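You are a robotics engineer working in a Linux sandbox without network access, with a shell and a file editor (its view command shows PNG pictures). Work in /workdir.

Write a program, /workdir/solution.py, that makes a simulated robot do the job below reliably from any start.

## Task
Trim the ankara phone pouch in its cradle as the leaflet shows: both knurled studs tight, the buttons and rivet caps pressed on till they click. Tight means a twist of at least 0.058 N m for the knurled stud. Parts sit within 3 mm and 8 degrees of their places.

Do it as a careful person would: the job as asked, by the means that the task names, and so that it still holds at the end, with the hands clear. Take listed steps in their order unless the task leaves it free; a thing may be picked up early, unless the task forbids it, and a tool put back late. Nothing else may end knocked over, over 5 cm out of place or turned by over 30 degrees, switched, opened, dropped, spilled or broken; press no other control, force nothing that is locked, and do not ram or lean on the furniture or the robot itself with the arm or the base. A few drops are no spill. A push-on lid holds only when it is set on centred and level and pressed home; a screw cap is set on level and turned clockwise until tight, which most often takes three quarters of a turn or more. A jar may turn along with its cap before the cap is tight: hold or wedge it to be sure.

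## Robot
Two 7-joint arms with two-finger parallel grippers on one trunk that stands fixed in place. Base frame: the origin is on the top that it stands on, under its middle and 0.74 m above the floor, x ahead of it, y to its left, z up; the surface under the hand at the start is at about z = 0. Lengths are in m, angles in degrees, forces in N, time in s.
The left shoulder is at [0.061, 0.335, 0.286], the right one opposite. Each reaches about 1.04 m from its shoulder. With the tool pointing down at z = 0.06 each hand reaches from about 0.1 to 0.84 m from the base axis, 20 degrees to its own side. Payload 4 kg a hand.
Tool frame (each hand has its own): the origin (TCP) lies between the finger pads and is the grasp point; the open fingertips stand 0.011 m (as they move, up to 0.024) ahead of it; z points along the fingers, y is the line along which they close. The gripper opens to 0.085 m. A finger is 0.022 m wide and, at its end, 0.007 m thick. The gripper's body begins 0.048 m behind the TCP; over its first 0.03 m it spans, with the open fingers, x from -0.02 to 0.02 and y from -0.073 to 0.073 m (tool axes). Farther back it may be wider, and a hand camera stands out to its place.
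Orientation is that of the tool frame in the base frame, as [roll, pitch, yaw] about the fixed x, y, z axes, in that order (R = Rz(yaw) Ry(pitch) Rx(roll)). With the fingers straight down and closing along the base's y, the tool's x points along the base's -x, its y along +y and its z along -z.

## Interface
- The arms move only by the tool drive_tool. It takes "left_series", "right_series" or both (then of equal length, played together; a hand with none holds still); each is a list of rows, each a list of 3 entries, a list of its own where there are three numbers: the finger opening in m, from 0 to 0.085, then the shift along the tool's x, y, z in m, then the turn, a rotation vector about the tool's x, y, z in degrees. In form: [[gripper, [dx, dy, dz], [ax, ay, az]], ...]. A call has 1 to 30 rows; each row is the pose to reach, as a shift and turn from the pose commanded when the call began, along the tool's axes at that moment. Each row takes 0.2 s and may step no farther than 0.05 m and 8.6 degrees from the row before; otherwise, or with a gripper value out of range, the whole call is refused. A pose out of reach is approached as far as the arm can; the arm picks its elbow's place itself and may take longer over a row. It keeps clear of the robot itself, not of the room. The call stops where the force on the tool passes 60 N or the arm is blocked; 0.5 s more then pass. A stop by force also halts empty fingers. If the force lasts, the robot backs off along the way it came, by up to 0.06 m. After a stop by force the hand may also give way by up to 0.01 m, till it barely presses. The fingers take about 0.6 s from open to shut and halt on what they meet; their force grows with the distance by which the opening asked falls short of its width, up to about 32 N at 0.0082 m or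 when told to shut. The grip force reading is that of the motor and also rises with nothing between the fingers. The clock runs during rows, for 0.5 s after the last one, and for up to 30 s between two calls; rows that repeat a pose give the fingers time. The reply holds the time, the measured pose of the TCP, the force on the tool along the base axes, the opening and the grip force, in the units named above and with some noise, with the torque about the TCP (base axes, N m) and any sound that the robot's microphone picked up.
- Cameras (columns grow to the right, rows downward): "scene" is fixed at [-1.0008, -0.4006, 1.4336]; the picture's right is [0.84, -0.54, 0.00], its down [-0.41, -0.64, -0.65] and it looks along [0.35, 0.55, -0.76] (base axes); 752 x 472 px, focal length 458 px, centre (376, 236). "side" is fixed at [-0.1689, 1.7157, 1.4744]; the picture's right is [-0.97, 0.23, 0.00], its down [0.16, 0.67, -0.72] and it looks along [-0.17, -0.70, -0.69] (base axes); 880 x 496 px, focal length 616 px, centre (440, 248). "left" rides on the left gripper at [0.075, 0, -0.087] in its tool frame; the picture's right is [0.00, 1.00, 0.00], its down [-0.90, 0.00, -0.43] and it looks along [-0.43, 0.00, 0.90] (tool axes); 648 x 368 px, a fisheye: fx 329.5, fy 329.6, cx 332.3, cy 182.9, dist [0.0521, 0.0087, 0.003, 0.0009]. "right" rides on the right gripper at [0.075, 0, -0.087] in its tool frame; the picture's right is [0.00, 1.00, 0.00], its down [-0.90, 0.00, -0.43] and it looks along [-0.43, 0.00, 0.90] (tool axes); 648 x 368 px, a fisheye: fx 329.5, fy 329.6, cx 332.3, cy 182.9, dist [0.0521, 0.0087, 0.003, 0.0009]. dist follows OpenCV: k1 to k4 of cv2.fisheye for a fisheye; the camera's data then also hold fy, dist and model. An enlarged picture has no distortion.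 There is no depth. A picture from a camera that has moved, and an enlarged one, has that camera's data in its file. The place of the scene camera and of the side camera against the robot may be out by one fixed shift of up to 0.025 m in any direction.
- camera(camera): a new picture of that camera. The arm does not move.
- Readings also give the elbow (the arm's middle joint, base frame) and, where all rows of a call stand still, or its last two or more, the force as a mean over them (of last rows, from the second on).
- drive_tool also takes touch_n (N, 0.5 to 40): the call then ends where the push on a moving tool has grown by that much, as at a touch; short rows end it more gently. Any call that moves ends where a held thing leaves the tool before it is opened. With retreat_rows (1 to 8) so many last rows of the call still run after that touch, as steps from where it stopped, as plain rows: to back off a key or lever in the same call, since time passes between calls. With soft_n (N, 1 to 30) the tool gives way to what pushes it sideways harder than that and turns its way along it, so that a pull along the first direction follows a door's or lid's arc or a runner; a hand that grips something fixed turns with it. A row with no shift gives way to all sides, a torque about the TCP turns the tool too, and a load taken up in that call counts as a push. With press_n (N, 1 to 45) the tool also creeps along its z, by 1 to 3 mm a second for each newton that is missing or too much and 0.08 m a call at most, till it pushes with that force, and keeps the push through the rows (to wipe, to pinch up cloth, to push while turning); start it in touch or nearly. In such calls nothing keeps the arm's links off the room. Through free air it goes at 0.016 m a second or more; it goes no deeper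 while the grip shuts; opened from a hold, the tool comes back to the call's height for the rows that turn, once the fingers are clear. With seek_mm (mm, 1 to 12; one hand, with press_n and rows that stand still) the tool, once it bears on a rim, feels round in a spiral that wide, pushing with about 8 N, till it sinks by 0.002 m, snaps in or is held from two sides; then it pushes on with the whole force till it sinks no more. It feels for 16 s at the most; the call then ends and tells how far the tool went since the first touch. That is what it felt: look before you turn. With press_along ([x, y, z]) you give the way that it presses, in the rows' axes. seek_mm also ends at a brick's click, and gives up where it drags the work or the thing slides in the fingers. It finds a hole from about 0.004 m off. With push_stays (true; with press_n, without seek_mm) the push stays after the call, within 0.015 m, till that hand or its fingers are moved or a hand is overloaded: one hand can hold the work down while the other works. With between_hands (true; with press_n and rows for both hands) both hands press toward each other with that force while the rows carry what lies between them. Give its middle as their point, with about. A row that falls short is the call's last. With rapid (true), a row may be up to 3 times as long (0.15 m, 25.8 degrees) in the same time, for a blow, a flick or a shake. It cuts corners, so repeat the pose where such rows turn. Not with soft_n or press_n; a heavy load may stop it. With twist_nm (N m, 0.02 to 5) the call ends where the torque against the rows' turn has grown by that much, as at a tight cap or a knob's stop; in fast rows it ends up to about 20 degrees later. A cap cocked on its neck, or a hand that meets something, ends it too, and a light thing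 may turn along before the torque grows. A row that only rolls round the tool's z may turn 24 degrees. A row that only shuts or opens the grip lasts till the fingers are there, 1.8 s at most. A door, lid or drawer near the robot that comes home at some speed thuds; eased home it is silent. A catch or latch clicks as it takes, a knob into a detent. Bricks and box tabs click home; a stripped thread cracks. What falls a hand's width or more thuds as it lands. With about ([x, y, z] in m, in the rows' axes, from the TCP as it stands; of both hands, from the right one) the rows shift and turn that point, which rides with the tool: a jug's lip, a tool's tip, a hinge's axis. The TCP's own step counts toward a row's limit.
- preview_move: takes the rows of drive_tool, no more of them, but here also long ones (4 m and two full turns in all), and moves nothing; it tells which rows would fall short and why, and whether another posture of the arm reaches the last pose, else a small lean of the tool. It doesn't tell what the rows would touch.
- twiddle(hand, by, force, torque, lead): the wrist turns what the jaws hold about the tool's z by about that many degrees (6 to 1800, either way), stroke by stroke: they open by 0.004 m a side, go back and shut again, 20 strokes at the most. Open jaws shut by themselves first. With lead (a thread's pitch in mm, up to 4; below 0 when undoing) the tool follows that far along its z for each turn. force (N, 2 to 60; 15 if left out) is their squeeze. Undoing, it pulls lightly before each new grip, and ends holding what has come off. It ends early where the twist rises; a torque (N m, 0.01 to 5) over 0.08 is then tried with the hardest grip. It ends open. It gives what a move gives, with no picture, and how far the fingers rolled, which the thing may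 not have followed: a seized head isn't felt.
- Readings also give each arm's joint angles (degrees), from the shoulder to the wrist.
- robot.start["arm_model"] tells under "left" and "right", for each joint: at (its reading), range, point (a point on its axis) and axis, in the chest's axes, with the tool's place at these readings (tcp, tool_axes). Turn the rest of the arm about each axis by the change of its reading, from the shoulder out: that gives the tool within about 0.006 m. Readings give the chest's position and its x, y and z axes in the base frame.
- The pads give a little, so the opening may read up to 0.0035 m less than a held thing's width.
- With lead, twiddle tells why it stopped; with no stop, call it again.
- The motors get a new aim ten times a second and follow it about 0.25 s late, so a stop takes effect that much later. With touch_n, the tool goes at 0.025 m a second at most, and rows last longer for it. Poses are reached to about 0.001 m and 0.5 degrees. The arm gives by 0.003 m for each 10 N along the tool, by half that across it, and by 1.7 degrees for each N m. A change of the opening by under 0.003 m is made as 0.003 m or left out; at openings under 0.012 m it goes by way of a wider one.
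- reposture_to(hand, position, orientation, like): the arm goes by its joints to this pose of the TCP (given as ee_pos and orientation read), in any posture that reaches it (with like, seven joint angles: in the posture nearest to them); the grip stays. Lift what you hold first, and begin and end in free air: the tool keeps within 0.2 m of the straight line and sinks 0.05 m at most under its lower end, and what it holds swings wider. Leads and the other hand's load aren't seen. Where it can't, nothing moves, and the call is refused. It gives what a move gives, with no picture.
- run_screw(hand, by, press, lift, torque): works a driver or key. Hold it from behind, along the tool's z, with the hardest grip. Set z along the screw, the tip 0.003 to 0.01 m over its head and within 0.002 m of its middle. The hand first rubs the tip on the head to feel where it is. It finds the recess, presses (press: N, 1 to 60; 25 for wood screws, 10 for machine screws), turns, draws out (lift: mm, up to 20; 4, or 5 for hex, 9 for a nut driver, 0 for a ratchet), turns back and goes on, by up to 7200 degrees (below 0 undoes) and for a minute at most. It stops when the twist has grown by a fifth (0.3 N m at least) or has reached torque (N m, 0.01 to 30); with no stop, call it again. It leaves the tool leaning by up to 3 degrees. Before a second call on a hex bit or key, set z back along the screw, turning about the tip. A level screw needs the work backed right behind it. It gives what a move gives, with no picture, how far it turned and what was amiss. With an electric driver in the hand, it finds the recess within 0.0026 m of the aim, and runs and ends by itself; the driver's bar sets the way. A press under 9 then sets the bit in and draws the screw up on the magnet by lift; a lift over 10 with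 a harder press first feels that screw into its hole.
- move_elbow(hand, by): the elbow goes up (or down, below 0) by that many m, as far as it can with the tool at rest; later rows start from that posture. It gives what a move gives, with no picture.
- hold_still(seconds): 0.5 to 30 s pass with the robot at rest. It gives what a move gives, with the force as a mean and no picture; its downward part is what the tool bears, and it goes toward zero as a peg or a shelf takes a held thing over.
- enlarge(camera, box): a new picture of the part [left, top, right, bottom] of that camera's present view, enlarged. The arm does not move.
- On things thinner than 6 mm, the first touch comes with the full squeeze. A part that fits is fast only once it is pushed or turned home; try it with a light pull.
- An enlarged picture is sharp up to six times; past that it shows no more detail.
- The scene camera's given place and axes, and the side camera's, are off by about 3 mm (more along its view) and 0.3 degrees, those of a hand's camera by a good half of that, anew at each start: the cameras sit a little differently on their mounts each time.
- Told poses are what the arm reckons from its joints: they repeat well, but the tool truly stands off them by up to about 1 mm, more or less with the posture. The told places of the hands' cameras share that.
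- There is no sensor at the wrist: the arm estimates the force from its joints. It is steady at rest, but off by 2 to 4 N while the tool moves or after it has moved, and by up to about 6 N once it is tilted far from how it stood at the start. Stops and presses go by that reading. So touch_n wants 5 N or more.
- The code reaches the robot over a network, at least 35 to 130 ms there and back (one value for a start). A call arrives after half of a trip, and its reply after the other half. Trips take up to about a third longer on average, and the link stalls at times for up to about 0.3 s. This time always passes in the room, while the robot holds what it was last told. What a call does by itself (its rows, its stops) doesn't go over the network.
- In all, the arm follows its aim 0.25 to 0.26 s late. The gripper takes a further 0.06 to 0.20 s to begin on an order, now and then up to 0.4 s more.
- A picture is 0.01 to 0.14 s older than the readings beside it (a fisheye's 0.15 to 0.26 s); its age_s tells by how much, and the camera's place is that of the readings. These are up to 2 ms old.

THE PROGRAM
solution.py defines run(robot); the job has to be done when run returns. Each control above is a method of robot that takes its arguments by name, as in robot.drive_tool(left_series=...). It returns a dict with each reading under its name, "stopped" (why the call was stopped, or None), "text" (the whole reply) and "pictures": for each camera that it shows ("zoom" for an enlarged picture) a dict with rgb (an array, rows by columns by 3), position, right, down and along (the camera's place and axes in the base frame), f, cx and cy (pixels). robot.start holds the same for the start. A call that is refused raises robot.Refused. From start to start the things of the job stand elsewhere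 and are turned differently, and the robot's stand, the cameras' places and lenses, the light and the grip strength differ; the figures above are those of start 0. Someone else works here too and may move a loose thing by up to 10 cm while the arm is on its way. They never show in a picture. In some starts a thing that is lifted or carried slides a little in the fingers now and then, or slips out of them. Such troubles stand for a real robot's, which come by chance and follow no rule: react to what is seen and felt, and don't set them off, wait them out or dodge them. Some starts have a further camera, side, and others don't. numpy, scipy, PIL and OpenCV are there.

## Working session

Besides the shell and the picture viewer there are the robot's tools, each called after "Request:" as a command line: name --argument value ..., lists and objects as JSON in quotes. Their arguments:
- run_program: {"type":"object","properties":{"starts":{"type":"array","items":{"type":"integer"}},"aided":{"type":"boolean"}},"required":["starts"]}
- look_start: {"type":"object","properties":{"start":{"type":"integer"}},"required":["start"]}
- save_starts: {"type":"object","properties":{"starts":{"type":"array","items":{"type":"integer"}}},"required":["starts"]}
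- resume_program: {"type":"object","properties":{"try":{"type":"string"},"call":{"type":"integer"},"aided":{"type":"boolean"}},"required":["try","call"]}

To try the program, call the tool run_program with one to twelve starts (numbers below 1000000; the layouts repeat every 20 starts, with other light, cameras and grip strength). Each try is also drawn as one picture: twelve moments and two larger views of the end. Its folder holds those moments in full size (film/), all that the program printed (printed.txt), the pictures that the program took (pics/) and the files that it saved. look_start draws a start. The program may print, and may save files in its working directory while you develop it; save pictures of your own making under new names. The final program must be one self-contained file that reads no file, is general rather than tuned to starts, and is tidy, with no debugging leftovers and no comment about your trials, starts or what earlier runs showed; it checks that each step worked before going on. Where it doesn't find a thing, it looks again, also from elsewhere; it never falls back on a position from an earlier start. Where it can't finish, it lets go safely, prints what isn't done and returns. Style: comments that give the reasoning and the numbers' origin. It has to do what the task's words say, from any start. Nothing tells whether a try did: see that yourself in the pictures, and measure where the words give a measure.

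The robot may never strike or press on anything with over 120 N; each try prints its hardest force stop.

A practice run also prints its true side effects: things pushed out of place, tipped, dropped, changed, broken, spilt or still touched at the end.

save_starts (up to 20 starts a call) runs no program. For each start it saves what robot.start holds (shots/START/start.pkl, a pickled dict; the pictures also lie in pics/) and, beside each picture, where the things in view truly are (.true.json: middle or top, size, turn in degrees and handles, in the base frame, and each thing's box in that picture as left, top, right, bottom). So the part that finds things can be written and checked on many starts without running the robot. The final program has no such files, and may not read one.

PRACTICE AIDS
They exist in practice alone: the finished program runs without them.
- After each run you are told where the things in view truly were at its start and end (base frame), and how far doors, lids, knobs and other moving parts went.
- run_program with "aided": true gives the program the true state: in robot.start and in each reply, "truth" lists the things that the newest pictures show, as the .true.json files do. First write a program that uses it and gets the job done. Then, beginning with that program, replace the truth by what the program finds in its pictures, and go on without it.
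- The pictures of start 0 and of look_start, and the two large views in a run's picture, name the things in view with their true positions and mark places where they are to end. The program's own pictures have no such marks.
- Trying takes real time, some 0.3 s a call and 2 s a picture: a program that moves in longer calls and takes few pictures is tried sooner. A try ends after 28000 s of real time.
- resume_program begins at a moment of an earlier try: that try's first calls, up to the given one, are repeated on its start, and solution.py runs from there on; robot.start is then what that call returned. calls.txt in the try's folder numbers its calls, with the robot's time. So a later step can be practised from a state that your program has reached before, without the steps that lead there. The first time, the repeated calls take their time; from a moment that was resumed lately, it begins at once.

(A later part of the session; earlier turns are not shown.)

```bash
cd /workdir; cat dev/src/00_head.py dev/src/10_parts.py dev/src/20_view.py
```

```text
"""Trim the ankara phone pouch as its leaflet shows.

The leaflet's order is: two strap loops, two knurled studs, the closing tab, the large
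button, three covered buttons, the pocket band and two rivet caps.  Every part goes the
same way: it is found in survey pictures, measured from two sides close up, gripped,
measured again in the fingers over its pin, set down by touch, checked in a new picture,
and then screwed or pressed home.

Lengths are in m and angles in degrees.  Sizes of parts and fingers were measured in
enlarged hand-camera pictures; every place comes from the pictures of the present run.
"""
import itertools
import math
from dataclasses import dataclass, field

import cv2
import numpy as np
from scipy.optimize import least_squares
from scipy.spatial import cKDTree
from scipy.spatial.transform import Rotation

MM = 0.001
X, Y, Z = np.eye(3)


class Trouble(Exception):
    """A step did not work; the text says what was seen or felt."""


def turn(axis, degrees):
    return Rotation.from_rotvec(np.multiply(axis, degrees), degrees=True).as_matrix()


def wrap(degrees, period=360.0):
    return (degrees + period / 2) % period - period / 2


def ramp(value, low, high):
    return np.clip((value - low) / (high - low), 0.0, 1.0)


def norm(vector):
    return float(np.linalg.norm(vector))


@dataclass
class Pose:
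    """A frame: its origin and its axes (as columns) in the frame that holds it."""
    at: np.ndarray
    axes: np.ndarray = field(default_factory=lambda: np.eye(3))

    @staticmethod
    def level(x, y, z, yaw=0.0):
        return Pose(np.array([x, y, z], float), turn(Z, yaw))

    @property
    def yaw(self):
        return math.degrees(math.atan2(self.axes[1, 0], self.axes[0, 0]))

    def place(self, points):
        return np.asarray(points) @ self.axes.T + self.at

    def local(self, points):
        return (np.asarray(points) - self.at) @ self.axes

    def inverse(self):
        return Pose(-self.at @ self.axes, self.axes.T)

    def shifted(self, by):
        return Pose(self.at + by, self.axes)

    def nudged(self, step):
        """Shifted by step[:3] and turned about its origin by the rotation vector step[3:]."""
        return Pose(self.at + step[:3], turn(step[3:], 1.0) @ self.axes)

    def __matmul__(self, inner):
        return Pose(self.place(inner.at), self.axes @ inner.axes)


# ------------------------------------------------------------------------------- parts

def circle(radius, z, x=0.0, y=0.0, count=32):
    angles = np.linspace(0, 2 * np.pi, count, endpoint=False)
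    return np.c_[x + radius * np.cos(angles), y + radius * np.sin(angles), np.full(count, z)] * MM


@dataclass(eq=False)
class Kind:
    """A kind of thing.  Its frame stands in the middle of its underside, z up."""
    name: str
    colour: str
    bodies: list           # clouds of points, each the corners of a convex body
    rings: list            # (circle, +1 on the top or -1 underneath): holes and prints
    flat: bool = False

    def __post_init__(self):
        self.cloud = np.concatenate(self.bodies)
        self.size = np.ptp(self.cloud, axis=0)
        self.middle = np.array([0.0, 0.0, self.size[2] / 2])


def turned(profile, x=0.0, y=0.0, count=48):
    """A turned body, from its (radius, height) profile in mm."""
    return np.concatenate([circle(r, z, x, y, count) for r, z in profile])


def round_part(name, colour, profile, rings=()):
    return Kind(name, colour, [turned(profile)], [(circle(r, z), side) for r, z, side in rings])


def flat_part(name, colour, corners, holes):
    """A 4 mm thick patch with 5 mm holes.  Its corners and edges are slightly rounded."""
    edge = [(1.6, 0), (2.0, 0.5), (2.0, 3.5), (1.6, 4)]
    body = np.concatenate([turned(edge, x, y, 16) for x, y in corners - 2.0 * np.sign(corners)])
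    return Kind(name, colour, [body], [(circle(2.5, 4, x, y, 16), 1) for x, y in holes], True)


def rectangle(half_x, half_y):
    return [(half_x, half_y), (-half_x, half_y), (-half_x, -half_y), (half_x, -half_y)]


STRAP = flat_part("strap loop", "navy", rectangle(24, 10), [(-17, 0), (5, 0)])
TAB = flat_part("closing tab", "yellow", [(34, 20), (-21.5, 20), (-34, 13), (-34, -13),
                                          (-21.5, -20), (34, -20)], [(-16, 0), (22, 0)])
BAND = flat_part("pocket band", "navy", rectangle(24, 45), [(0, 34), (0, -34)])
STUD = round_part("knurled stud", "yellow", [(4.5, 0), (7.0, 3), (7.3, 3.5), (7.3, 11.4), (7.0, 12)],
                  [(2.35, 12, 1), (2.9, 0, -1), (4.0, 0, -1)])
LARGE = round_part("large button", "navy", [(13.5, 0), (13.5, 7), (12.5, 9), (8, 10.5), (0.1, 11)])
WHITE, ORANGE, GREEN = (
    round_part(colour + " button", colour, [(10.5, 0), (10.5, 6), (9.5, 8), (7, 9.5), (0.1, 10)])
    for colour in ("white", "orange", "green"))
CAP = round_part("rivet cap", "chrome", [(7, 0), (7, 4.5), (6, 6.8), (3.5, 8), (0.1, 8.4)])

TABLE_Z, BOARD_Z, STAND_Z, POUCH_Z = 0.0, 9 * MM, 17 * MM, 27 * MM

# The pouch's frame lies in the middle of its top, x toward the tab's end and y toward the
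# dotted stripe.  Its 4 mm pins have pointed tips; the two threaded posts are only chamfered.
CLOTH = Kind("pouch", "cloth", [np.c_[rectangle(90, 50), np.zeros(4)] * MM], [], True)
PIN_PLACES = [(-58, 34, 9.7), (-58, -34, 9.7), (-9, 31, 6.2), (-9, 0, 6.2), (-9, -31, 6.2),
              (31, 35, 6.2), (31, -35, 6.2), (38, 0, 10.2), (76, 0, 6.2)]
PINS = Kind("pins", "white",
            [turned([(2, 0), (2, h - 2.5), (0.9, h)], x, y, 16) for x, y, h in PIN_PLACES]
            + [turned([(2, 0), (2, 12.2), (1.3, 13)], 53, y, 16) for y in (35, -35)], [])


@dataclass(eq=False)
class Place:
    """Where a part belongs.  All in mm: its seat in the pouch's frame, the height of its
    tallest pin above the seat, and how high it rests there before it is fastened."""
    kind: Kind
    seat: tuple
    pin: float
    loose: float = 0.0

    def on(self, pouch):
        return pouch @ Pose.level(*np.multiply(self.seat, MM))


LEAFLET_STEPS = [
    Place(STRAP, (48, 35, 0), 13), Place(STRAP, (48, -35, 0), 13),
    Place(STUD, (53, 35, 4), 9, 4.7), Place(STUD, (53, -35, 4), 9, 4.7),
    Place(TAB, (54, 0, 0), 10.2),
    Place(LARGE, (38, 0, 4), 6.2, 1.2),
    Place(WHITE, (-9, 31, 0), 6.2, 1.2), Place(ORANGE, (-9, 0, 0), 6.2, 1.2),
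    Place(GREEN, (-9, -31, 0), 6.2, 1.2),
    Place(BAND, (-58, 0, 0), 9.7),
    Place(CAP, (-58, 34, 4), 5.7, 1.5), Place(CAP, (-58, -34, 4), 5.7, 1.5)]


# ---------------------------------------------------------------------------- pictures

class View:
    """One hand-camera picture, fisheye or enlarged, with the geometry to measure in it."""

    def __init__(self, picture, tool, mount):
        self.rgb, self.tool = picture["rgb"], tool
        self.f, self.centre = picture["f"], np.array([picture["cx"], picture["cy"]])
        self.dist = picture.get("dist")
        axes = np.array([picture[name] for name in ("right", "down", "along")], float).T
        self.told = tool.inverse() @ Pose(np.array(picture["position"], float), axes)
        self.remount(mount)
        self._edges = {}

    def remount(self, mount):
        """Corrects the camera's told place by a small motion in the tool's frame."""
        self.camera = self.tool @ mount @ self.told

    def project(self, points):
        seen = self.camera.local(points)
        depth = np.maximum(seen[..., 2:], 1e-6)
        if self.dist is None:
            return self.centre + self.f * seen[..., :2] / depth
        off_axis = np.maximum(np.hypot(seen[..., :1], seen[..., 1:2]), 1e-9)
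        angle = np.arctan2(off_axis, depth)
        bent = angle * np.polyval([*self.dist[::-1], 1.0], angle ** 2)
        return self.centre + self.f * bent * seen[..., :2] / off_axis

    def inside(self, pixels, margin=2):
        size = np.array(self.rgb.shape[1::-1])
        return np.all((pixels >= margin) & (pixels < size - margin), axis=-1)

    def on_plane(self, pixels, z):
        """Where the rays of an enlarged picture's pixels meet the level plane at height z."""
        rays = np.c_[(pixels - self.centre) / self.f, np.ones(len(pixels))] @ self.camera.axes.T
        return self.camera.at + rays * ((z - self.camera.at[2]) / rays[:, 2:])

    def scale(self, point):
        """Pixels per m at a point."""
        return self.f / norm(point - self.camera.at)

    def plan(self, points):
        """The picture resampled at a grid of points, and which of them it shows."""
        pixels = self.project(points).astype(np.float32)
        # Rays that pass the open fingertips on the far side are hidden, but for the gap.
        rays = self.tool.local(points) - self.told.at
        passing = self.told.at + rays * (0.1 / np.maximum(rays[..., 2:], 1e-6))
        clear = (passing[..., 0] > 0.014) | ((abs(passing[..., 1]) < 0.038) & (passing[..., 0] > -0.05))
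        shown = self.inside(pixels) & clear
        middle = tuple(n // 2 for n in points.shape[:2])
        shrink = norm(points[0, 1] - points[0, 0]) * self.scale(points[middle])
        smooth = cv2.GaussianBlur(self.rgb, (0, 0), 0.4 * shrink) if shrink > 1.5 else self.rgb
        return cv2.remap(smooth, pixels, None, cv2.INTER_LINEAR), shown

    def edges(self, blur):
        """The colour gradient's products (xx, xy, yy) after a blur of so many pixels."""
        blur = round(max(blur, 1.0) * 4) / 4
        if blur not in self._edges:
            # The logarithm makes an edge in the hand's shadow count like one in the sun.
            image = cv2.GaussianBlur(np.log(self.rgb.astype(np.float32) + 25.0), (0, 0), blur)
            gx, gy = (cv2.Sobel(image, cv2.CV_32F, *d, scale=blur / 8) for d in ((1, 0), (0, 1)))
            self._edges[blur] = np.dstack([g.sum(-1) for g in (gx * gx, gx * gy, gy * gy)])
        return self._edges[blur]


def sample(image, pixels):
    """Values of an image at a two-dimensional array of pixel places."""
    return cv2.remap(image, pixels.astype(np.float32), None, cv2.INTER_LINEAR)


def grid(frame, half_x, half_y, step):
    """Points on a frame's x-y plane; columns run along x and rows along y."""
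    xs, ys = (np.arange(-round(h / step), round(h / step) + 1) * step for h in (half_x, half_y))
    gx, gy = np.meshgrid(xs, ys)
    return frame.place(np.stack([gx, gy, 0 * gx], -1))
```

```bash
cd /workdir; cat dev/src/25_find.py dev/src/30_pouch.py
```

```text
def colour_map(rgb, colour, step):
    """How much each pixel of a plan with this step looks like the colour, from 0 to 1.

    The logarithms of red/green and blue/green hardly change with the light.  They read about
    (-0.1, 0.5) on navy, (0.5, 0.5) on magenta, (0.25, -1.1) on yellow and brass, (0.6, -0.8)
    on orange, (-0.8, -0.5) on green, (0.3, -0.3) on wood and (-0.1, 0) on the board.
    """
    smooth = cv2.GaussianBlur(rgb, (0, 0), max(0.5, 0.8 * MM / step))
    log = np.log(smooth.astype(np.float32) + 6.0)
    red, blue = log[..., 0] - log[..., 1], log[..., 2] - log[..., 1]
    yellow = ramp(-blue - red, 0.3, 0.6)
    if colour == "yellow":
        return yellow * ramp(red, -0.3, -0.1)
    if colour == "navy":
        return ramp(blue - np.maximum(red, 0), 0.18, 0.33)
    if colour == "magenta":
        return ramp(np.minimum(red, blue), 0.1, 0.25)
    if colour == "cloth":
        return ramp(blue, 0.12, 0.27)
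    if colour == "green":
        return ramp(-red, 0.35, 0.6)
    if colour == "orange":
        return ramp(red, 0.2, 0.35) * ramp(-blue, 0.4, 0.6) * ramp(red + 0.4 * blue, 0.0, 0.1)
    grey = 1 - ramp(np.hypot(red, blue + 0.06), 0.17, 0.3)
    if colour == "grey":
        return grey
    if colour == "white":
        around = cv2.medianBlur(smooth[..., 0], round(20 * MM / step) * 2 + 1)
        return grey * ramp(log[..., 0] - np.log(around + 6.0), 0.05, 0.3)
    # Chrome has no hue of its own, but it glitters where the board and shadows are smooth.
    detail = log[..., 0] - cv2.GaussianBlur(log[..., 0], (0, 0), 2 * MM / step)
    return ramp(np.sqrt(cv2.GaussianBlur(detail ** 2, (0, 0), 1.5 * MM / step)), 0.012, 0.05)


def stencil(corners, step, half):
    """A filter that gives the mean inside a convex outline less twice that of a belt round it."""
    mask = np.zeros((2 * half + 1,) * 2, np.uint8)
    hull = cv2.convexHull(np.round((corners[:, :2] / step + half) * 16).astype(np.int32))
    cv2.fillConvexPoly(mask, hull, 1, shift=4)
    away = cv2.distanceTransform(1 - mask, cv2.DIST_L2, 3) * step
    belt = (away > 4 * MM) & (away < 10 * MM)
    return (mask / mask.sum() - 2 * belt / belt.sum()).astype(np.float32)


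def match_shape(image, cloud, step, yaws):
    """For each pixel, the best response of a colour map to an outline, and the yaw of it."""
    half = int((np.hypot(cloud[:, 0], cloud[:, 1]).max() + 10 * MM) / step) + 1
    scores = np.array([cv2.filter2D(image, -1, stencil(cloud @ turn(Z, yaw).T, step, half),
                                    borderType=cv2.BORDER_REPLICATE) for yaw in yaws])
    return scores.max(0), np.asarray(yaws)[scores.argmax(0)]


def candidates(views, kind, points, count):
    """The likeliest places of a part on a grid of points, by colour and size: (score, pose)."""
    step = norm(points[0, 1] - points[0, 0])
    near = np.ones((int(12 * MM / step) | 1,) * 2)
    scores, yaws = [], []
    for view in views:
        rgb, shown = view.plan(points)
        score, yaw = match_shape(colour_map(rgb, kind.colour, step) * shown, kind.cloud, step,
                                 range(0, 180, 6) if kind.flat else [0])
        if kind.colour == "chrome":
            score *= ramp(cv2.GaussianBlur(colour_map(rgb, "grey", step), (0, 0), 3 * MM / step),
                          0.5, 0.9)
        scores.append(np.maximum(score, 0) * cv2.erode(shown.astype(np.uint8), near))
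        yaws.append(yaw)
    # Views from different sides put a tall part up to 6 mm apart, and brass that mirrors the
    # light has no colour in some of them, so the two best views nearby count.
    support = np.sort([cv2.dilate(score, near) for score in scores], axis=0)[-2:].mean(0)
    scores = np.array(scores)
    merit = 0.9 * support + 0.1 * scores.max(0)
    found = []
    for _ in range(count):
        best = np.unravel_index(merit.argmax(), merit.shape)
        if merit[best] < 0.12:
            break
        yaw = yaws[scores[:, best[0], best[1]].argmax()][best]
        found.append((float(merit[best]), Pose(points[best], turn(Z, yaw))))
        merit[np.linalg.norm(points - points[best], axis=-1) < 0.55 * kind.size[:2].sum()] = 0
    return found


def outline(kind, pose, view):
    """Points of a part on the edges that a view should show, and the edges' normals there."""
    points, tangents = [], []
    for body in kind.bodies:
        pixels = view.project(pose.place(body))
        hull = cv2.convexHull(pixels.astype(np.float32), returnPoints=False)[:, 0]
        hull = np.r_[hull, hull[0]]
        sides = np.diff(pixels[hull], axis=0)
        run = np.r_[0, np.cumsum(np.linalg.norm(sides, axis=1))]
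        count = int(np.clip(run[-1] / view.scale(pose.at) / (0.7 * MM), 20, 140))
        marks = np.linspace(0, run[-1], count, endpoint=False)
        points.append(np.stack([np.interp(marks, run, column) for column in body[hull].T], -1))
        tangents.append(sides[np.searchsorted(run, marks, "right") - 1])
    sight = pose.local(view.camera.at)
    for ring, side in kind.rings:
        if side * sight[2] > 0.25 * norm(sight):
            seen = view.project(pose.place(ring))
            points.append(ring)
            tangents.append(np.roll(seen, -1, 0) - np.roll(seen, 1, 0))
    normals = np.concatenate(tangents)[:, ::-1] * [1, -1]
    return np.concatenate(points), normals / np.linalg.norm(normals, axis=1, keepdims=True)


def edge_strength(view, blur, pixels, normals):
    """The colour gradient across and along the expected edge, at rows of pixels per normal."""
    xx, xy, yy = np.moveaxis(sample(view.edges(blur), pixels), -1, 0)
    nx, ny = normals.T[..., None].astype(np.float32)
    across = np.maximum(xx * nx * nx + 2 * xy * nx * ny + yy * ny * ny, 0)
    return np.sqrt(across), np.sqrt(np.maximum(xx + yy - across, 0))


def slide_outline(views, kind, pose, reach, step=0.35 * MM):
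    """Tries the outline at level shifts of up to reach; gives the best score and pose."""
    shifts = grid(Pose(np.zeros(3)), reach, reach, step).reshape(-1, 3)
    total = 0.0
    for view in views:
        points, normals = outline(kind, pose, view)
        pixels = view.project(pose.place(points))
        moved = view.project(pose.at + shifts) - view.project(pose.at)
        across, along = edge_strength(view, 0.7 * step * view.scale(pose.at),
                                      pixels[:, None] + moved, normals)
        total = total + np.mean(across / (across + 2 * along + 0.03), axis=0)
    return float(total.max()) / len(views), pose.shifted(shifts[total.argmax()])


def edge_offsets(view, kind, pose, reach):
    """For each outline point, how far off along its normal the nearest clear edge lies (m)."""
    points, normals = outline(kind, pose, view)
    scale = view.scale(pose.at)
    offsets = np.linspace(-reach, reach, 33)
    pixels = view.project(pose.place(points))
    across, along = edge_strength(view, 0.1 * MM * scale,
                                  pixels[:, None] + normals[:, None] * offsets[:, None] * scale,
                                  normals)
    inner = across[:, 1:-1]
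    peaks = (inner >= across[:, :-2]) & (inner > across[:, 2:]) & (inner > 2 * along[:, 1:-1])
    merit = peaks * (inner > 0.015) * inner * np.exp(-(offsets[1:-1] / reach) ** 2)
    clear = (merit.max(1) > 0) & view.inside(pixels, 5)
    return points[clear], normals[clear], offsets[1:-1][merit.argmax(1)][clear], len(points)


SLIDE, SPIN = [0, 1], [5]          # components of a step as Pose.nudged takes it
RISE, TILT = [2], [3, 4]
SEEN = 0.4                         # an outline with this share on edges is the part's


def fit_outline(views, kind, pose, free):
    """Draws an outline onto the nearest edges; gives the share of it that lies on one."""
    unit = np.diag([MM, MM, MM, 1.0, 1.0, 1.0])[free]
    for reach in (0.9 * MM, 0.7 * MM, 0.5 * MM, 0.5 * MM):
        slopes, offsets = [], []
        for view in views:
            points, normals, offset, _ = edge_offsets(view, kind, pose, reach)
            here = view.project(pose.place(points))
            slopes.append(np.array([np.sum((view.project(pose.nudged(u).place(points)) - here)
                                           * normals, 1) for u in unit]).T / view.scale(pose.at))
            offsets.append(offset)
        slopes, offsets = np.concatenate(slopes) / MM, np.concatenate(offsets) / MM
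        step = np.zeros(len(free))
        for _ in range(8):
            weighted = slopes.T / (1 + ((offsets - slopes @ step) / 0.15) ** 2)
            step = np.linalg.solve(weighted @ slopes + 0.01 * np.eye(len(free)), weighted @ offsets)
        pose = pose.nudged(step @ unit)
    shares = [np.sum(abs(offset) < 0.3 * MM) / count for *_, offset, count
              in (edge_offsets(view, kind, pose, 0.6 * MM) for view in views)]
    return float(min(shares)), pose


def attitudes(kind, yaw):
    """The ways that a part may lie, given the rough yaw of its outline."""
    if kind.flat:
        return [turn(Z, yaw + end + off) for end in (0, 180) for off in (-3, -1.5, 0, 1.5, 3)]
    if kind is STUD:
        return [np.eye(3), turn(Y, 180)] + [turn(Z, a) @ turn(Y, 90) for a in range(0, 360, 15)]
    return [np.eye(3)]


def resting(kind, axes, x, y, level):
    """The pose of a part that rests on a level with its middle over (x, y)."""
    middle = axes @ kind.middle
    return Pose(np.array([x - middle[0], y - middle[1], level - (kind.cloud @ axes[2]).min()]), axes)


def underside(kind, pose):
    return float(pose.place(kind.cloud)[:, 2].min())


def measure(views, kind, near):
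    """A loose part's pose from close views of two sides, or None if it is not near there."""
    view = views[-1]
    spots = candidates([view], kind, grid(Pose(near), 0.06, 0.06, MM), 3)
    for score, spot in sorted(spots, key=lambda s: norm(s[1].at - near)):
        if score < 0.2 or norm(spot.at - near) > 0.04:
            continue
        ray, tries = spot.at - view.camera.at, []
        for level in (TABLE_Z, BOARD_Z, STAND_Z, POUCH_Z, POUCH_Z + 4 * MM):
            x, y, _ = view.camera.at + ray * (level + kind.middle[2] - view.camera.at[2]) / ray[2]
            tries += [slide_outline(views, kind, resting(kind, axes, x, y, level), 5 * MM, 0.5 * MM)
                      for axes in attitudes(kind, spot.yaw)]
        fits = []
        for _, pose in sorted(tries, key=lambda t: -t[0])[:5]:
            spin = SPIN if kind.flat or abs(pose.axes[2, 2]) < 0.5 else []
            pose = slide_outline(views, kind, pose, MM, 0.25 * MM)[1]
            fits.append(fit_outline(views, kind, pose, SLIDE + spin))
        share, pose = max(fits, key=lambda fit: fit[0])
        if share > SEEN:
            return pose
    return None


# ------------------------------------------------------------------------------- pouch

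def spot_pouch(views):
    """The pouch's pose to a few mm, from pictures of the whole table."""
    table = grid(Pose.level(0.35, 0.1, POUCH_Z), 0.3, 0.55, 4 * MM)
    found = candidates(views, CLOTH, table, 1)
    if not found or found[0][0] < 0.4:
        return None
    points = grid(found[0][1], 0.12, 0.08, 1.5 * MM)
    plans = [view.plan(points) for view in views]
    cloth, navy = (sum(colour_map(rgb, colour, 1.5 * MM) * shown for rgb, shown in plans)
                   / np.maximum(sum(shown for _, shown in plans), 1) for colour in ("cloth", "navy"))
    score, yaw = match_shape(cloth.astype(np.float32), CLOTH.cloud, 1.5 * MM, range(-9, 10))
    best = np.unravel_index(score.argmax(), score.shape)
    rows = len(navy) // 2
    end = 0 if navy[rows:].sum() > navy[:rows].sum() else 180
    return Pose.level(*points[best], found[0][1].yaw + yaw[best] + end)


def fit_pins(view, guess):
    """The pouch's pose as one close picture of its bare pins shows it."""
    tries = [slide_outline([view], PINS, guess @ Pose.level(0, 0, 0, yaw), 8 * MM, 0.6 * MM)
             for yaw in range(-5, 6)]
    pose = max(tries, key=lambda t: t[0])[1]
    tries = [slide_outline([view], PINS, pose.nudged(np.array([0, 0, rise, 0, 0, yaw])), 2 * MM)
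             for yaw in (-0.5, 0, 0.5) for rise in (-2 * MM, 0, 2 * MM)]
    pose = fit_outline([view], PINS, max(tries, key=lambda t: t[0])[1], SLIDE + RISE + SPIN)[1]
    return fit_outline([view], PINS, pose, SLIDE + RISE + TILT + SPIN)


def solve_mount(views, poses):
    """The correction of a camera's mount that makes its views of the pins agree.

    An error of the mount turns with the wrist while the pouch stays, so views at several
    yaws tell the two apart.  Gives the correction, the pouch's pose and the misfit in m.
    """
    marks = PINS.cloud[::12]
    pixels = [view.project(pose.place(marks)) for view, pose in zip(views, poses)]
    start = Pose.level(*poses[0].at[:2], POUCH_Z, poses[0].yaw)

    def unpack(x):
        return (Pose(np.zeros(3)).nudged(np.r_[x[:3] * MM, x[3:6]]),
                start.nudged(np.array([x[6] * MM, x[7] * MM, 0, 0, 0, x[8]])))

    def misfit(x):
        mount, pouch = unpack(x)
        errors = []
        for view, seen in zip(views, pixels):
            view.remount(mount)
            error = (view.project(pouch.place(marks)) - seen) / view.scale(pouch.at) / MM
            errors.append(error[view.inside(seen)].ravel())
        # The mount is within about 2 mm and 0.2 degrees of what is told.
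        return np.concatenate(errors + [x[:3] / 2, x[3:6] / 0.2])

    best = least_squares(misfit, np.zeros(9))
    return (*unpack(best.x), float(np.sqrt(np.mean(misfit(best.x)[:-6] ** 2))) * MM)


class Pouch:
    """Where the pouch lies.  It has about 1 mm of play in its cradle, and its pins get
    covered, so it is found anew before each step by the print on its cloth."""

    STEP = 0.2 * MM

    def __init__(self, pose):
        self.pose = pose
        self.marks, self.looks = np.zeros((0, 2)), np.zeros((0, 128), np.float32)

    def features(self, view, pose):
        """Places (in the pouch's frame, if it lay at pose) and looks of spots in the print."""
        rgb, shown = view.plan(grid(pose, 0.088, 0.048, self.STEP))
        log = np.log(rgb[..., 0].astype(np.float32) + 15.0)
        even = np.clip(128 + 110 * (log - cv2.GaussianBlur(log, (0, 0), 15)), 0, 255)
        mask = cv2.erode(shown.astype(np.uint8), np.ones((15, 15)))
        spots, looks = cv2.SIFT_create(2500).detectAndCompute(even.astype(np.uint8), mask)
        if not spots:
            return np.zeros((0, 2)), np.zeros((0, 128), np.float32)
        return np.array([spot.pt for spot in spots]) * self.STEP - [0.088, 0.048], looks

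    def learn(self, view, pose):
        marks, looks = self.features(view, pose)
        self.marks, self.looks = np.r_[self.marks, marks], np.r_[self.looks, looks]

    def locate(self, view):
        """Updates the pose from a close picture; tells whether the print was recognised."""
        marks, looks = self.features(view, self.pose)
        pairs = []
        tree = cKDTree(self.marks)
        for mark, look, near in zip(marks, looks, tree.query_ball_point(marks, 8 * MM)):
            if near:
                unlike = np.linalg.norm(self.looks[near] - look, axis=1)
                if unlike.min() < 200:
                    pairs.append((self.marks[near[unlike.argmin()]], mark))
        if len(pairs) < 30:
            return False
        known, seen = np.array(pairs).transpose(1, 0, 2) / MM
        motion, agree = cv2.estimateAffinePartial2D(known.copy(), seen.copy(),
                                                    ransacReprojThreshold=0.25)
        if motion is None or agree.sum() < 25:
            return False
        # A print that looks too large lies nearer the camera: the scale gives the height.
        scale, yaw = np.hypot(*motion[:, 0]), math.degrees(math.atan2(motion[1, 0], motion[0, 0]))
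        middle = self.pose.place([*motion[:, 2] * MM, 0.0])
        at = view.camera.at + (middle - view.camera.at) / scale
        if abs(at[2] - POUCH_Z) > 4 * MM:
            return False
        self.pose = Pose.level(*at, self.pose.yaw + yaw)
        self.agree = int(agree.sum())
        return True
```

```bash
cd /workdir; cat dev/src/40_hand.py dev/src/50_plan.py
```

```text
# ------------------------------------------------------------------------------- hands

def attitude(yaw, lean):
    """Tool axes with the fingers down, leaning about the line along which they close.

    At yaw 0 the camera is on the robot's side; a lean above 0 tips the wrist away from it.
    """
    return turn(Z, yaw) @ turn(Y, lean) @ np.diag([-1.0, 1.0, -1.0])


def fingertip(gap):
    """How far the fingertips stand ahead of the TCP: they swing on links 57.5 mm long."""
    return math.sqrt(0.0575 ** 2 - (gap / 2 - 0.0055) ** 2) - 0.033


@dataclass
class Stance:
    """A pose of the tool.  Its yaw is not wrapped, so it also tells how the wrist is wound."""
    at: np.ndarray
    yaw: float
    lean: float = 0.0

    @property
    def pose(self):
        return Pose(self.at, attitude(self.yaw, self.lean))

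    def shifted(self, by):
        return Stance(self.at + by, self.yaw, self.lean)

    def raised(self, z):
        return Stance(np.array([*self.at[:2], z]), self.yaw, self.lean)

    def near(self, other, distance, degrees):
        return (norm(self.at - other.at) < distance
                and math.hypot(self.yaw - other.yaw, self.lean - other.lean) < degrees)

    def toward(self, goal, step, degrees):
        """Stances on the straight way to a goal, no farther apart than the two limits."""
        angle = math.hypot(goal.yaw - self.yaw, goal.lean - self.lean)
        count = max(1, math.ceil(norm(goal.at - self.at) / step), math.ceil(angle / degrees))
        return [Stance(self.at + (goal.at - self.at) * t, self.yaw + (goal.yaw - self.yaw) * t,
                       self.lean + (goal.lean - self.lean) * t)
                for t in np.arange(1, count + 1) / count]


class Hand:
    """One arm with its gripper and camera."""

    OPEN = 0.085

    def __init__(self, robot, side):
        self.robot, self.side, self.reply = robot, side, robot.start
        self.mount = Pose(np.zeros(3))
        self.fisheye = View(robot.start["pictures"][side], self.tool, self.mount)
        joint = robot.start["arm_model"][side]["point"][1]
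        self.shoulder = np.add(robot.start["chest position"], joint)
        self.gap, self.clicks = self.OPEN, 0
        # The last joint turns 175 degrees either way, round about these yaws over the board.
        self.easy_yaw = -130.0 if side == "right" else -170.0
        self.stance = Stance(np.zeros(3), 0.0)
        self.resync()

    def read(self, name):
        return self.reply[f"{self.side}_{name}"]

    @property
    def tool(self):
        axes = Rotation.from_euler("xyz", self.read("orientation"), degrees=True).as_matrix()
        return Pose(np.array(self.read("ee_pos"), float), axes)

    def resync(self):
        """Takes the measured pose for the commanded one, from which rows are counted."""
        self.aim = self.tool
        across, along = self.aim.axes[:, 1], self.aim.axes[:, 2]
        yaw = math.degrees(math.atan2(-across[0], across[1]))
        lean = math.degrees(math.atan2(-along @ turn(Z, yaw) @ X, -along[2]))
        self.stance = Stance(self.aim.at, self.stance.yaw + wrap(yaw - self.stance.yaw), lean)

    def note(self, reply):
        self.reply = reply
        self.clicks += any(sound in str(reply.get("heard")) for sound in ("snap", "click"))
        return reply["stopped"]

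    def rows(self, stances):
        steps = [self.aim.inverse() @ stance.pose for stance in stances]
        return [[self.gap, step.at.tolist(),
                 Rotation.from_matrix(step.axes).as_rotvec(degrees=True).tolist()] for step in steps]

    def play(self, stances, **options):
        """Drives through the stances; gives the reason if the robot stopped on the way."""
        for first in range(0, len(stances), 30):
            batch = stances[first:first + 30]
            turning = any((s.yaw, s.lean) != (self.stance.yaw, self.stance.lean) for s in batch)
            stopped = self.note(self.robot.drive_tool(**{self.side + "_series": self.rows(batch)},
                                                      **options))
            if not stopped:
                self.stance, self.aim = batch[-1], batch[-1].pose
            elif turning:
                self.stance = min(batch, key=lambda s: norm(s.pose.place(0.1 * X)
                                                            - self.tool.place(0.1 * X)))
                self.resync()
                return stopped
            else:
                self.stance = Stance(self.tool.at, self.stance.yaw, self.stance.lean)
                self.aim = self.stance.pose
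                return stopped
        return None

    def move(self, *goals, step=0.04, rest=0):
        """Goes through free air; rest rows at the end let the arm settle for a picture."""
        path = [self.stance]
        for goal in goals:
            if goal is goals[-1] or not goal.near(path[-1], 3 * MM, 0.1):
                path += path[-1].toward(goal, step, 7.5)
        stopped = self.play(path[1:] + [path[-1]] * rest)
        if stopped:
            raise Trouble(f"the {self.side} arm stopped: {stopped}")
        error = self.tool.inverse() @ self.aim
        if norm(error.at) > 6 * MM or Rotation.from_matrix(error.axes).magnitude() > 0.05:
            self.resync()
            raise Trouble(f"the {self.side} arm fell short of its aim")

    def settle(self, goal, offset=np.zeros(3), tolerance=0.3 * MM):
        """Brings a point that rides on the tool to a goal by the readings.

        The joints come to rest up to 1 mm off their aim, which the readings show.
        """
        for _ in range(4):
            error = goal - self.tool.place(offset)
            if norm(error[:2]) < tolerance and abs(error[2]) < 2 * tolerance:
                return
            self.move(self.stance.shifted(error), step=0.01, rest=1)

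    def sink(self, by, step=1.2 * MM, force=6):
        """Goes down until it touches; tells whether it did.  Short rows keep the touch light."""
        goal = self.stance.shifted(-by * Z)
        return self.play(self.stance.toward(goal, step, 7.5), touch_n=force) is not None

    def lift(self, by, step=0.01, rest=0):
        self.move(self.stance.shifted(by * Z), step=step, rest=rest)

    def push(self, force, seconds, **options):
        """Presses along the fingers.  The aim ends up 0.3 mm deeper than the tool for each N."""
        self.play([self.stance] * round(seconds / 0.2), press_n=force, **options)
        self.stance = Stance(self.tool.at - 0.3 * MM * force * Z, self.stance.yaw, self.stance.lean)
        self.aim = self.stance.pose

    def back_off(self, by):
        """Rises out of a contact, and counts from where the tool then is."""
        goal = self.stance.raised(self.tool.at[2] + by)
        self.play(self.stance.toward(goal, 0.008, 7.5) + [goal])
        self.stance = Stance(self.tool.at, self.stance.yaw, self.stance.lean)
        self.aim = self.stance.pose

    def set_gap(self, gap):
        self.gap = float(np.clip(gap, 0.0, self.OPEN))
        self.play([self.stance] * 2)

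    def comfortable(self, stance):
        """Whether the wrist, 0.31 m behind the TCP, is well inside the 0.243 to 0.73 m from the
        shoulder that the elbow's range allows."""
        return 0.265 < norm(stance.pose.place(-0.3095 * Z) - self.shoulder) < 0.715

    def reaches(self, goals):
        """Asks the robot whether it can go through these stances from where it is."""
        path = [self.stance]
        for goal in goals:
            path += path[-1].toward(goal, 1.0, 100.0)
        try:
            reply = self.robot.preview_move(**{self.side + "_series": self.rows(path[1:])})
        except self.robot.Refused:
            return False
        return "every row is in reach" in reply["text"]

    def picture(self):
        reply = self.robot.camera(camera=self.side)
        return View(reply["pictures"][self.side], self.tool, self.mount)

    def enlarge(self, box):
        reply = self.robot.enlarge(camera=self.side, box=[int(edge) for edge in box])
        return View(reply["pictures"]["zoom"], self.tool, self.mount)

    def look(self, point, radius):
        """An enlarged picture of what lies within a radius of a point."""
        self.fisheye.tool = self.tool
        self.fisheye.remount(self.mount)
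        size = np.array(self.fisheye.rgb.shape[1::-1])
        # A box of 108 px is enlarged six times; a smaller one would show no more.
        half = np.clip(radius * self.fisheye.scale(point), 54, 170)
        middle = np.clip(self.fisheye.project(point), 20, size - 20)
        extent = np.minimum(half, np.minimum(middle, size - middle))
        return self.enlarge([*(middle - extent), *(middle + extent)])


# ---------------------------------------------------------------------------- planning

@dataclass
class Block:
    """An obstacle: a box that stands on the table under a pose."""
    pose: Pose
    half: tuple
    top: float

    def distance(self, points):
        beyond = np.c_[abs(self.pose.local(points)[:, :2]) - self.half, points[:, 2] - self.top]
        return np.linalg.norm(np.maximum(beyond, 0), axis=1) + np.minimum(beyond.max(1), 0)


def block_of(kind, pose):
    points = Pose.level(*pose.at, pose.yaw).local(pose.place(kind.cloud))
    return Block(Pose.level(*pose.at, pose.yaw), tuple(abs(points[:, :2]).max(0)),
                 pose.at[2] + points[:, 2].max())


def fixture_blocks(pouch):
    """The board, the pouch, the six blocks of its cradle and its pins."""
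    boxes = [(0, 40, 320, 130, 9), (0, 0, 90, 50, 27)]
    boxes += [(x, y, 20, 4.5, 23) for x in (54, -54) for y in (55, -55)]
    boxes += [(x, 0, 4.5, 30, 23) for x in (95, -95)]
    boxes += [(x, y, 2, 2, 27 + h) for x, y, h in PIN_PLACES + [(53, 35, 13), (53, -35, 13)]]
    return [Block(pouch @ Pose.level(x * MM, y * MM, 0), (hx * MM, hy * MM), top * MM)
            for x, y, hx, hy, top in boxes]


def gripper_points(gap):
    """Points on the outside of the fingers, and on the body, wrist and camera, in tool axes."""
    tip, inner = fingertip(gap), gap / 2
    fingers = [(x, side * (inner + out * MM), tip - back * MM)
               for back, outs, half in ((0, (0, 3.5, 7), 11), (4, (0, 7), 11), (4, (10,), 6),
                                        (10, (0, 7), 11), (10, (13,), 6), (22, (0, 8, 16), 11))
               for out in outs for x in np.linspace(-half, half, 5) * MM for side in (-1, 1)]
    body = [(x, y, z) for x in (-0.02, 0.02) for y, z in ((-0.073, -0.048), (0.073, -0.048),
                                                          (-inner - 0.025, tip - 0.04),
                                                          (inner + 0.025, tip - 0.04))]
    wrist = [*circle(48, -85, count=12), *circle(50, -200, count=12)]
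    camera = [(x, y, z) for x, z in ((0.07, -0.072), (0.105, -0.09)) for y in (-0.03, 0.03)]
    return np.array(fingers), np.array(body + wrist + camera)


class Leaflet:
    """The leaflet's easel behind the board: 0.42 m wide, leaning back by 27 degrees."""

    def __init__(self, views, pouch):
        # Its foot is the line beyond the board where white card begins behind red-brown wood.
        step = 3 * MM
        points = grid(Pose.level(pouch.at[0] + 0.24, pouch.at[1], TABLE_Z), 0.065, 0.45, step)
        plans = [view.plan(points) for view in views]
        total = sum((rgb + 6.0) * shown[..., None] for rgb, shown in plans) + [1.3, 1.0, 1.0]
        wood = np.clip(np.log(total[..., 0] / total[..., 1]), 0, 0.4).astype(np.float32)
        best = -np.inf
        for yaw in range(-12, 13):
            x, y, _ = np.moveaxis(grid(Pose.level(0, 0, 0, -yaw), 0.06, 0.24, step), -1, 0)
            card = (abs(x - 0.006) < 0.006) & (abs(y) < 0.21)
            beside = (abs(x) < 0.012) & (abs(y) < 0.235) & ~card
            score = cv2.filter2D(wood, -1, beside / beside.sum() - card / card.sum(),
                                 borderType=cv2.BORDER_REPLICATE)
            if score.max() > best:
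                best = score.max()
                self.foot = Pose(points[np.unravel_index(score.argmax(), score.shape)], turn(Z, yaw))

    def distance(self, points):
        x, y, z = self.foot.local(points).T
        slope = math.radians(27)
        return np.max([z * math.sin(slope) - x * math.cos(slope), abs(y) - 0.215, z - 0.27], axis=0)


def clearance(stance, gap, blocks, leaflet):
    """The least room that the gripper has at the sides of things, in m (below 0: it hits)."""
    fingers, body = (stance.pose.place(points) for points in gripper_points(gap))
    room = min(leaflet.distance(fingers).min(), leaflet.distance(body).min() - 8 * MM,
               body[:, 2].min() - 0.04)
    lowest = fingers[:, 2].min()
    for block in blocks:
        if block.top > lowest and block.distance(stance.at[None] * [1, 1, 0])[0] < 0.09:
            room = min(room, block.distance(fingers).min())
    return room


MARGIN = 4 * MM                    # between each open finger and the part


def grip_width(kind):
    """Straps are held across, the tab by its ends and the band across: only so do the fingers
    find room between the parts that are on the pouch by then."""
    return kind.size[1] if kind is STRAP else kind.size[0]


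def grip_yaws(kind, pose, hand):
    """Yaws of the hand at which the fingers close on a part the right way."""
    if not kind.flat:
        first, step = pose.yaw, 15
    else:
        first, step = pose.yaw + (0 if kind is STRAP else 90), 180
    yaws = hand.easy_yaw + wrap(first - hand.easy_yaw, step) + step * np.arange(-12, 13)
    return [float(yaw) for yaw in yaws if abs(yaw - hand.easy_yaw) < 150]


def grip_stance(kind, pose, yaw, lean, aside=0.0):
    """Where the tool stands to hold a part, its middle by aside off the fingers' middle."""
    bottom = underside(kind, pose)
    floor = BOARD_Z if abs(bottom - STAND_Z) < 2 * MM else bottom
    # The fingertips go down to the part's underside (a stud's knurl begins 3 mm up), but
    # their lower corner, 11 mm off the middle, stays 1.2 mm over what lies beneath.
    corner = 11 * MM * abs(math.sin(math.radians(lean)))
    tip_z = max(bottom + (2 * MM if kind is STUD else 0.0), floor + corner + 1.2 * MM)
    # The straps' D-rings are wider than the leather: hold the leather 3 mm away from them.
    middle = pose.place(kind.middle - (3 * MM * X if kind is STRAP else 0.0))
    axes = attitude(yaw, lean)
    tips = middle + axes[:, 2] * (tip_z - middle[2]) / axes[2, 2] + aside * turn(Z, yaw) @ X
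    return Stance(tips - axes[:, 2] * fingertip(grip_width(kind)), yaw, lean)


def carrying(held, target, yaw, lean):
    """The stance at which a part, held so in the tool's frame, stands at a target."""
    return Stance(target.at - attitude(yaw, lean) @ held.at, yaw, lean)


def facing(point, yaw, lean, distance):
    """The stance that has a point in the middle of the picture, this far ahead of the TCP."""
    ahead = [0.075 - 0.478 * (distance + 0.087), 0.0, distance]
    return Stance(point - attitude(yaw, lean) @ ahead, yaw, lean)


@dataclass
class Plan:
    cost: float
    hand: Hand
    pick: Stance
    drop: Stance
    aside: float
```

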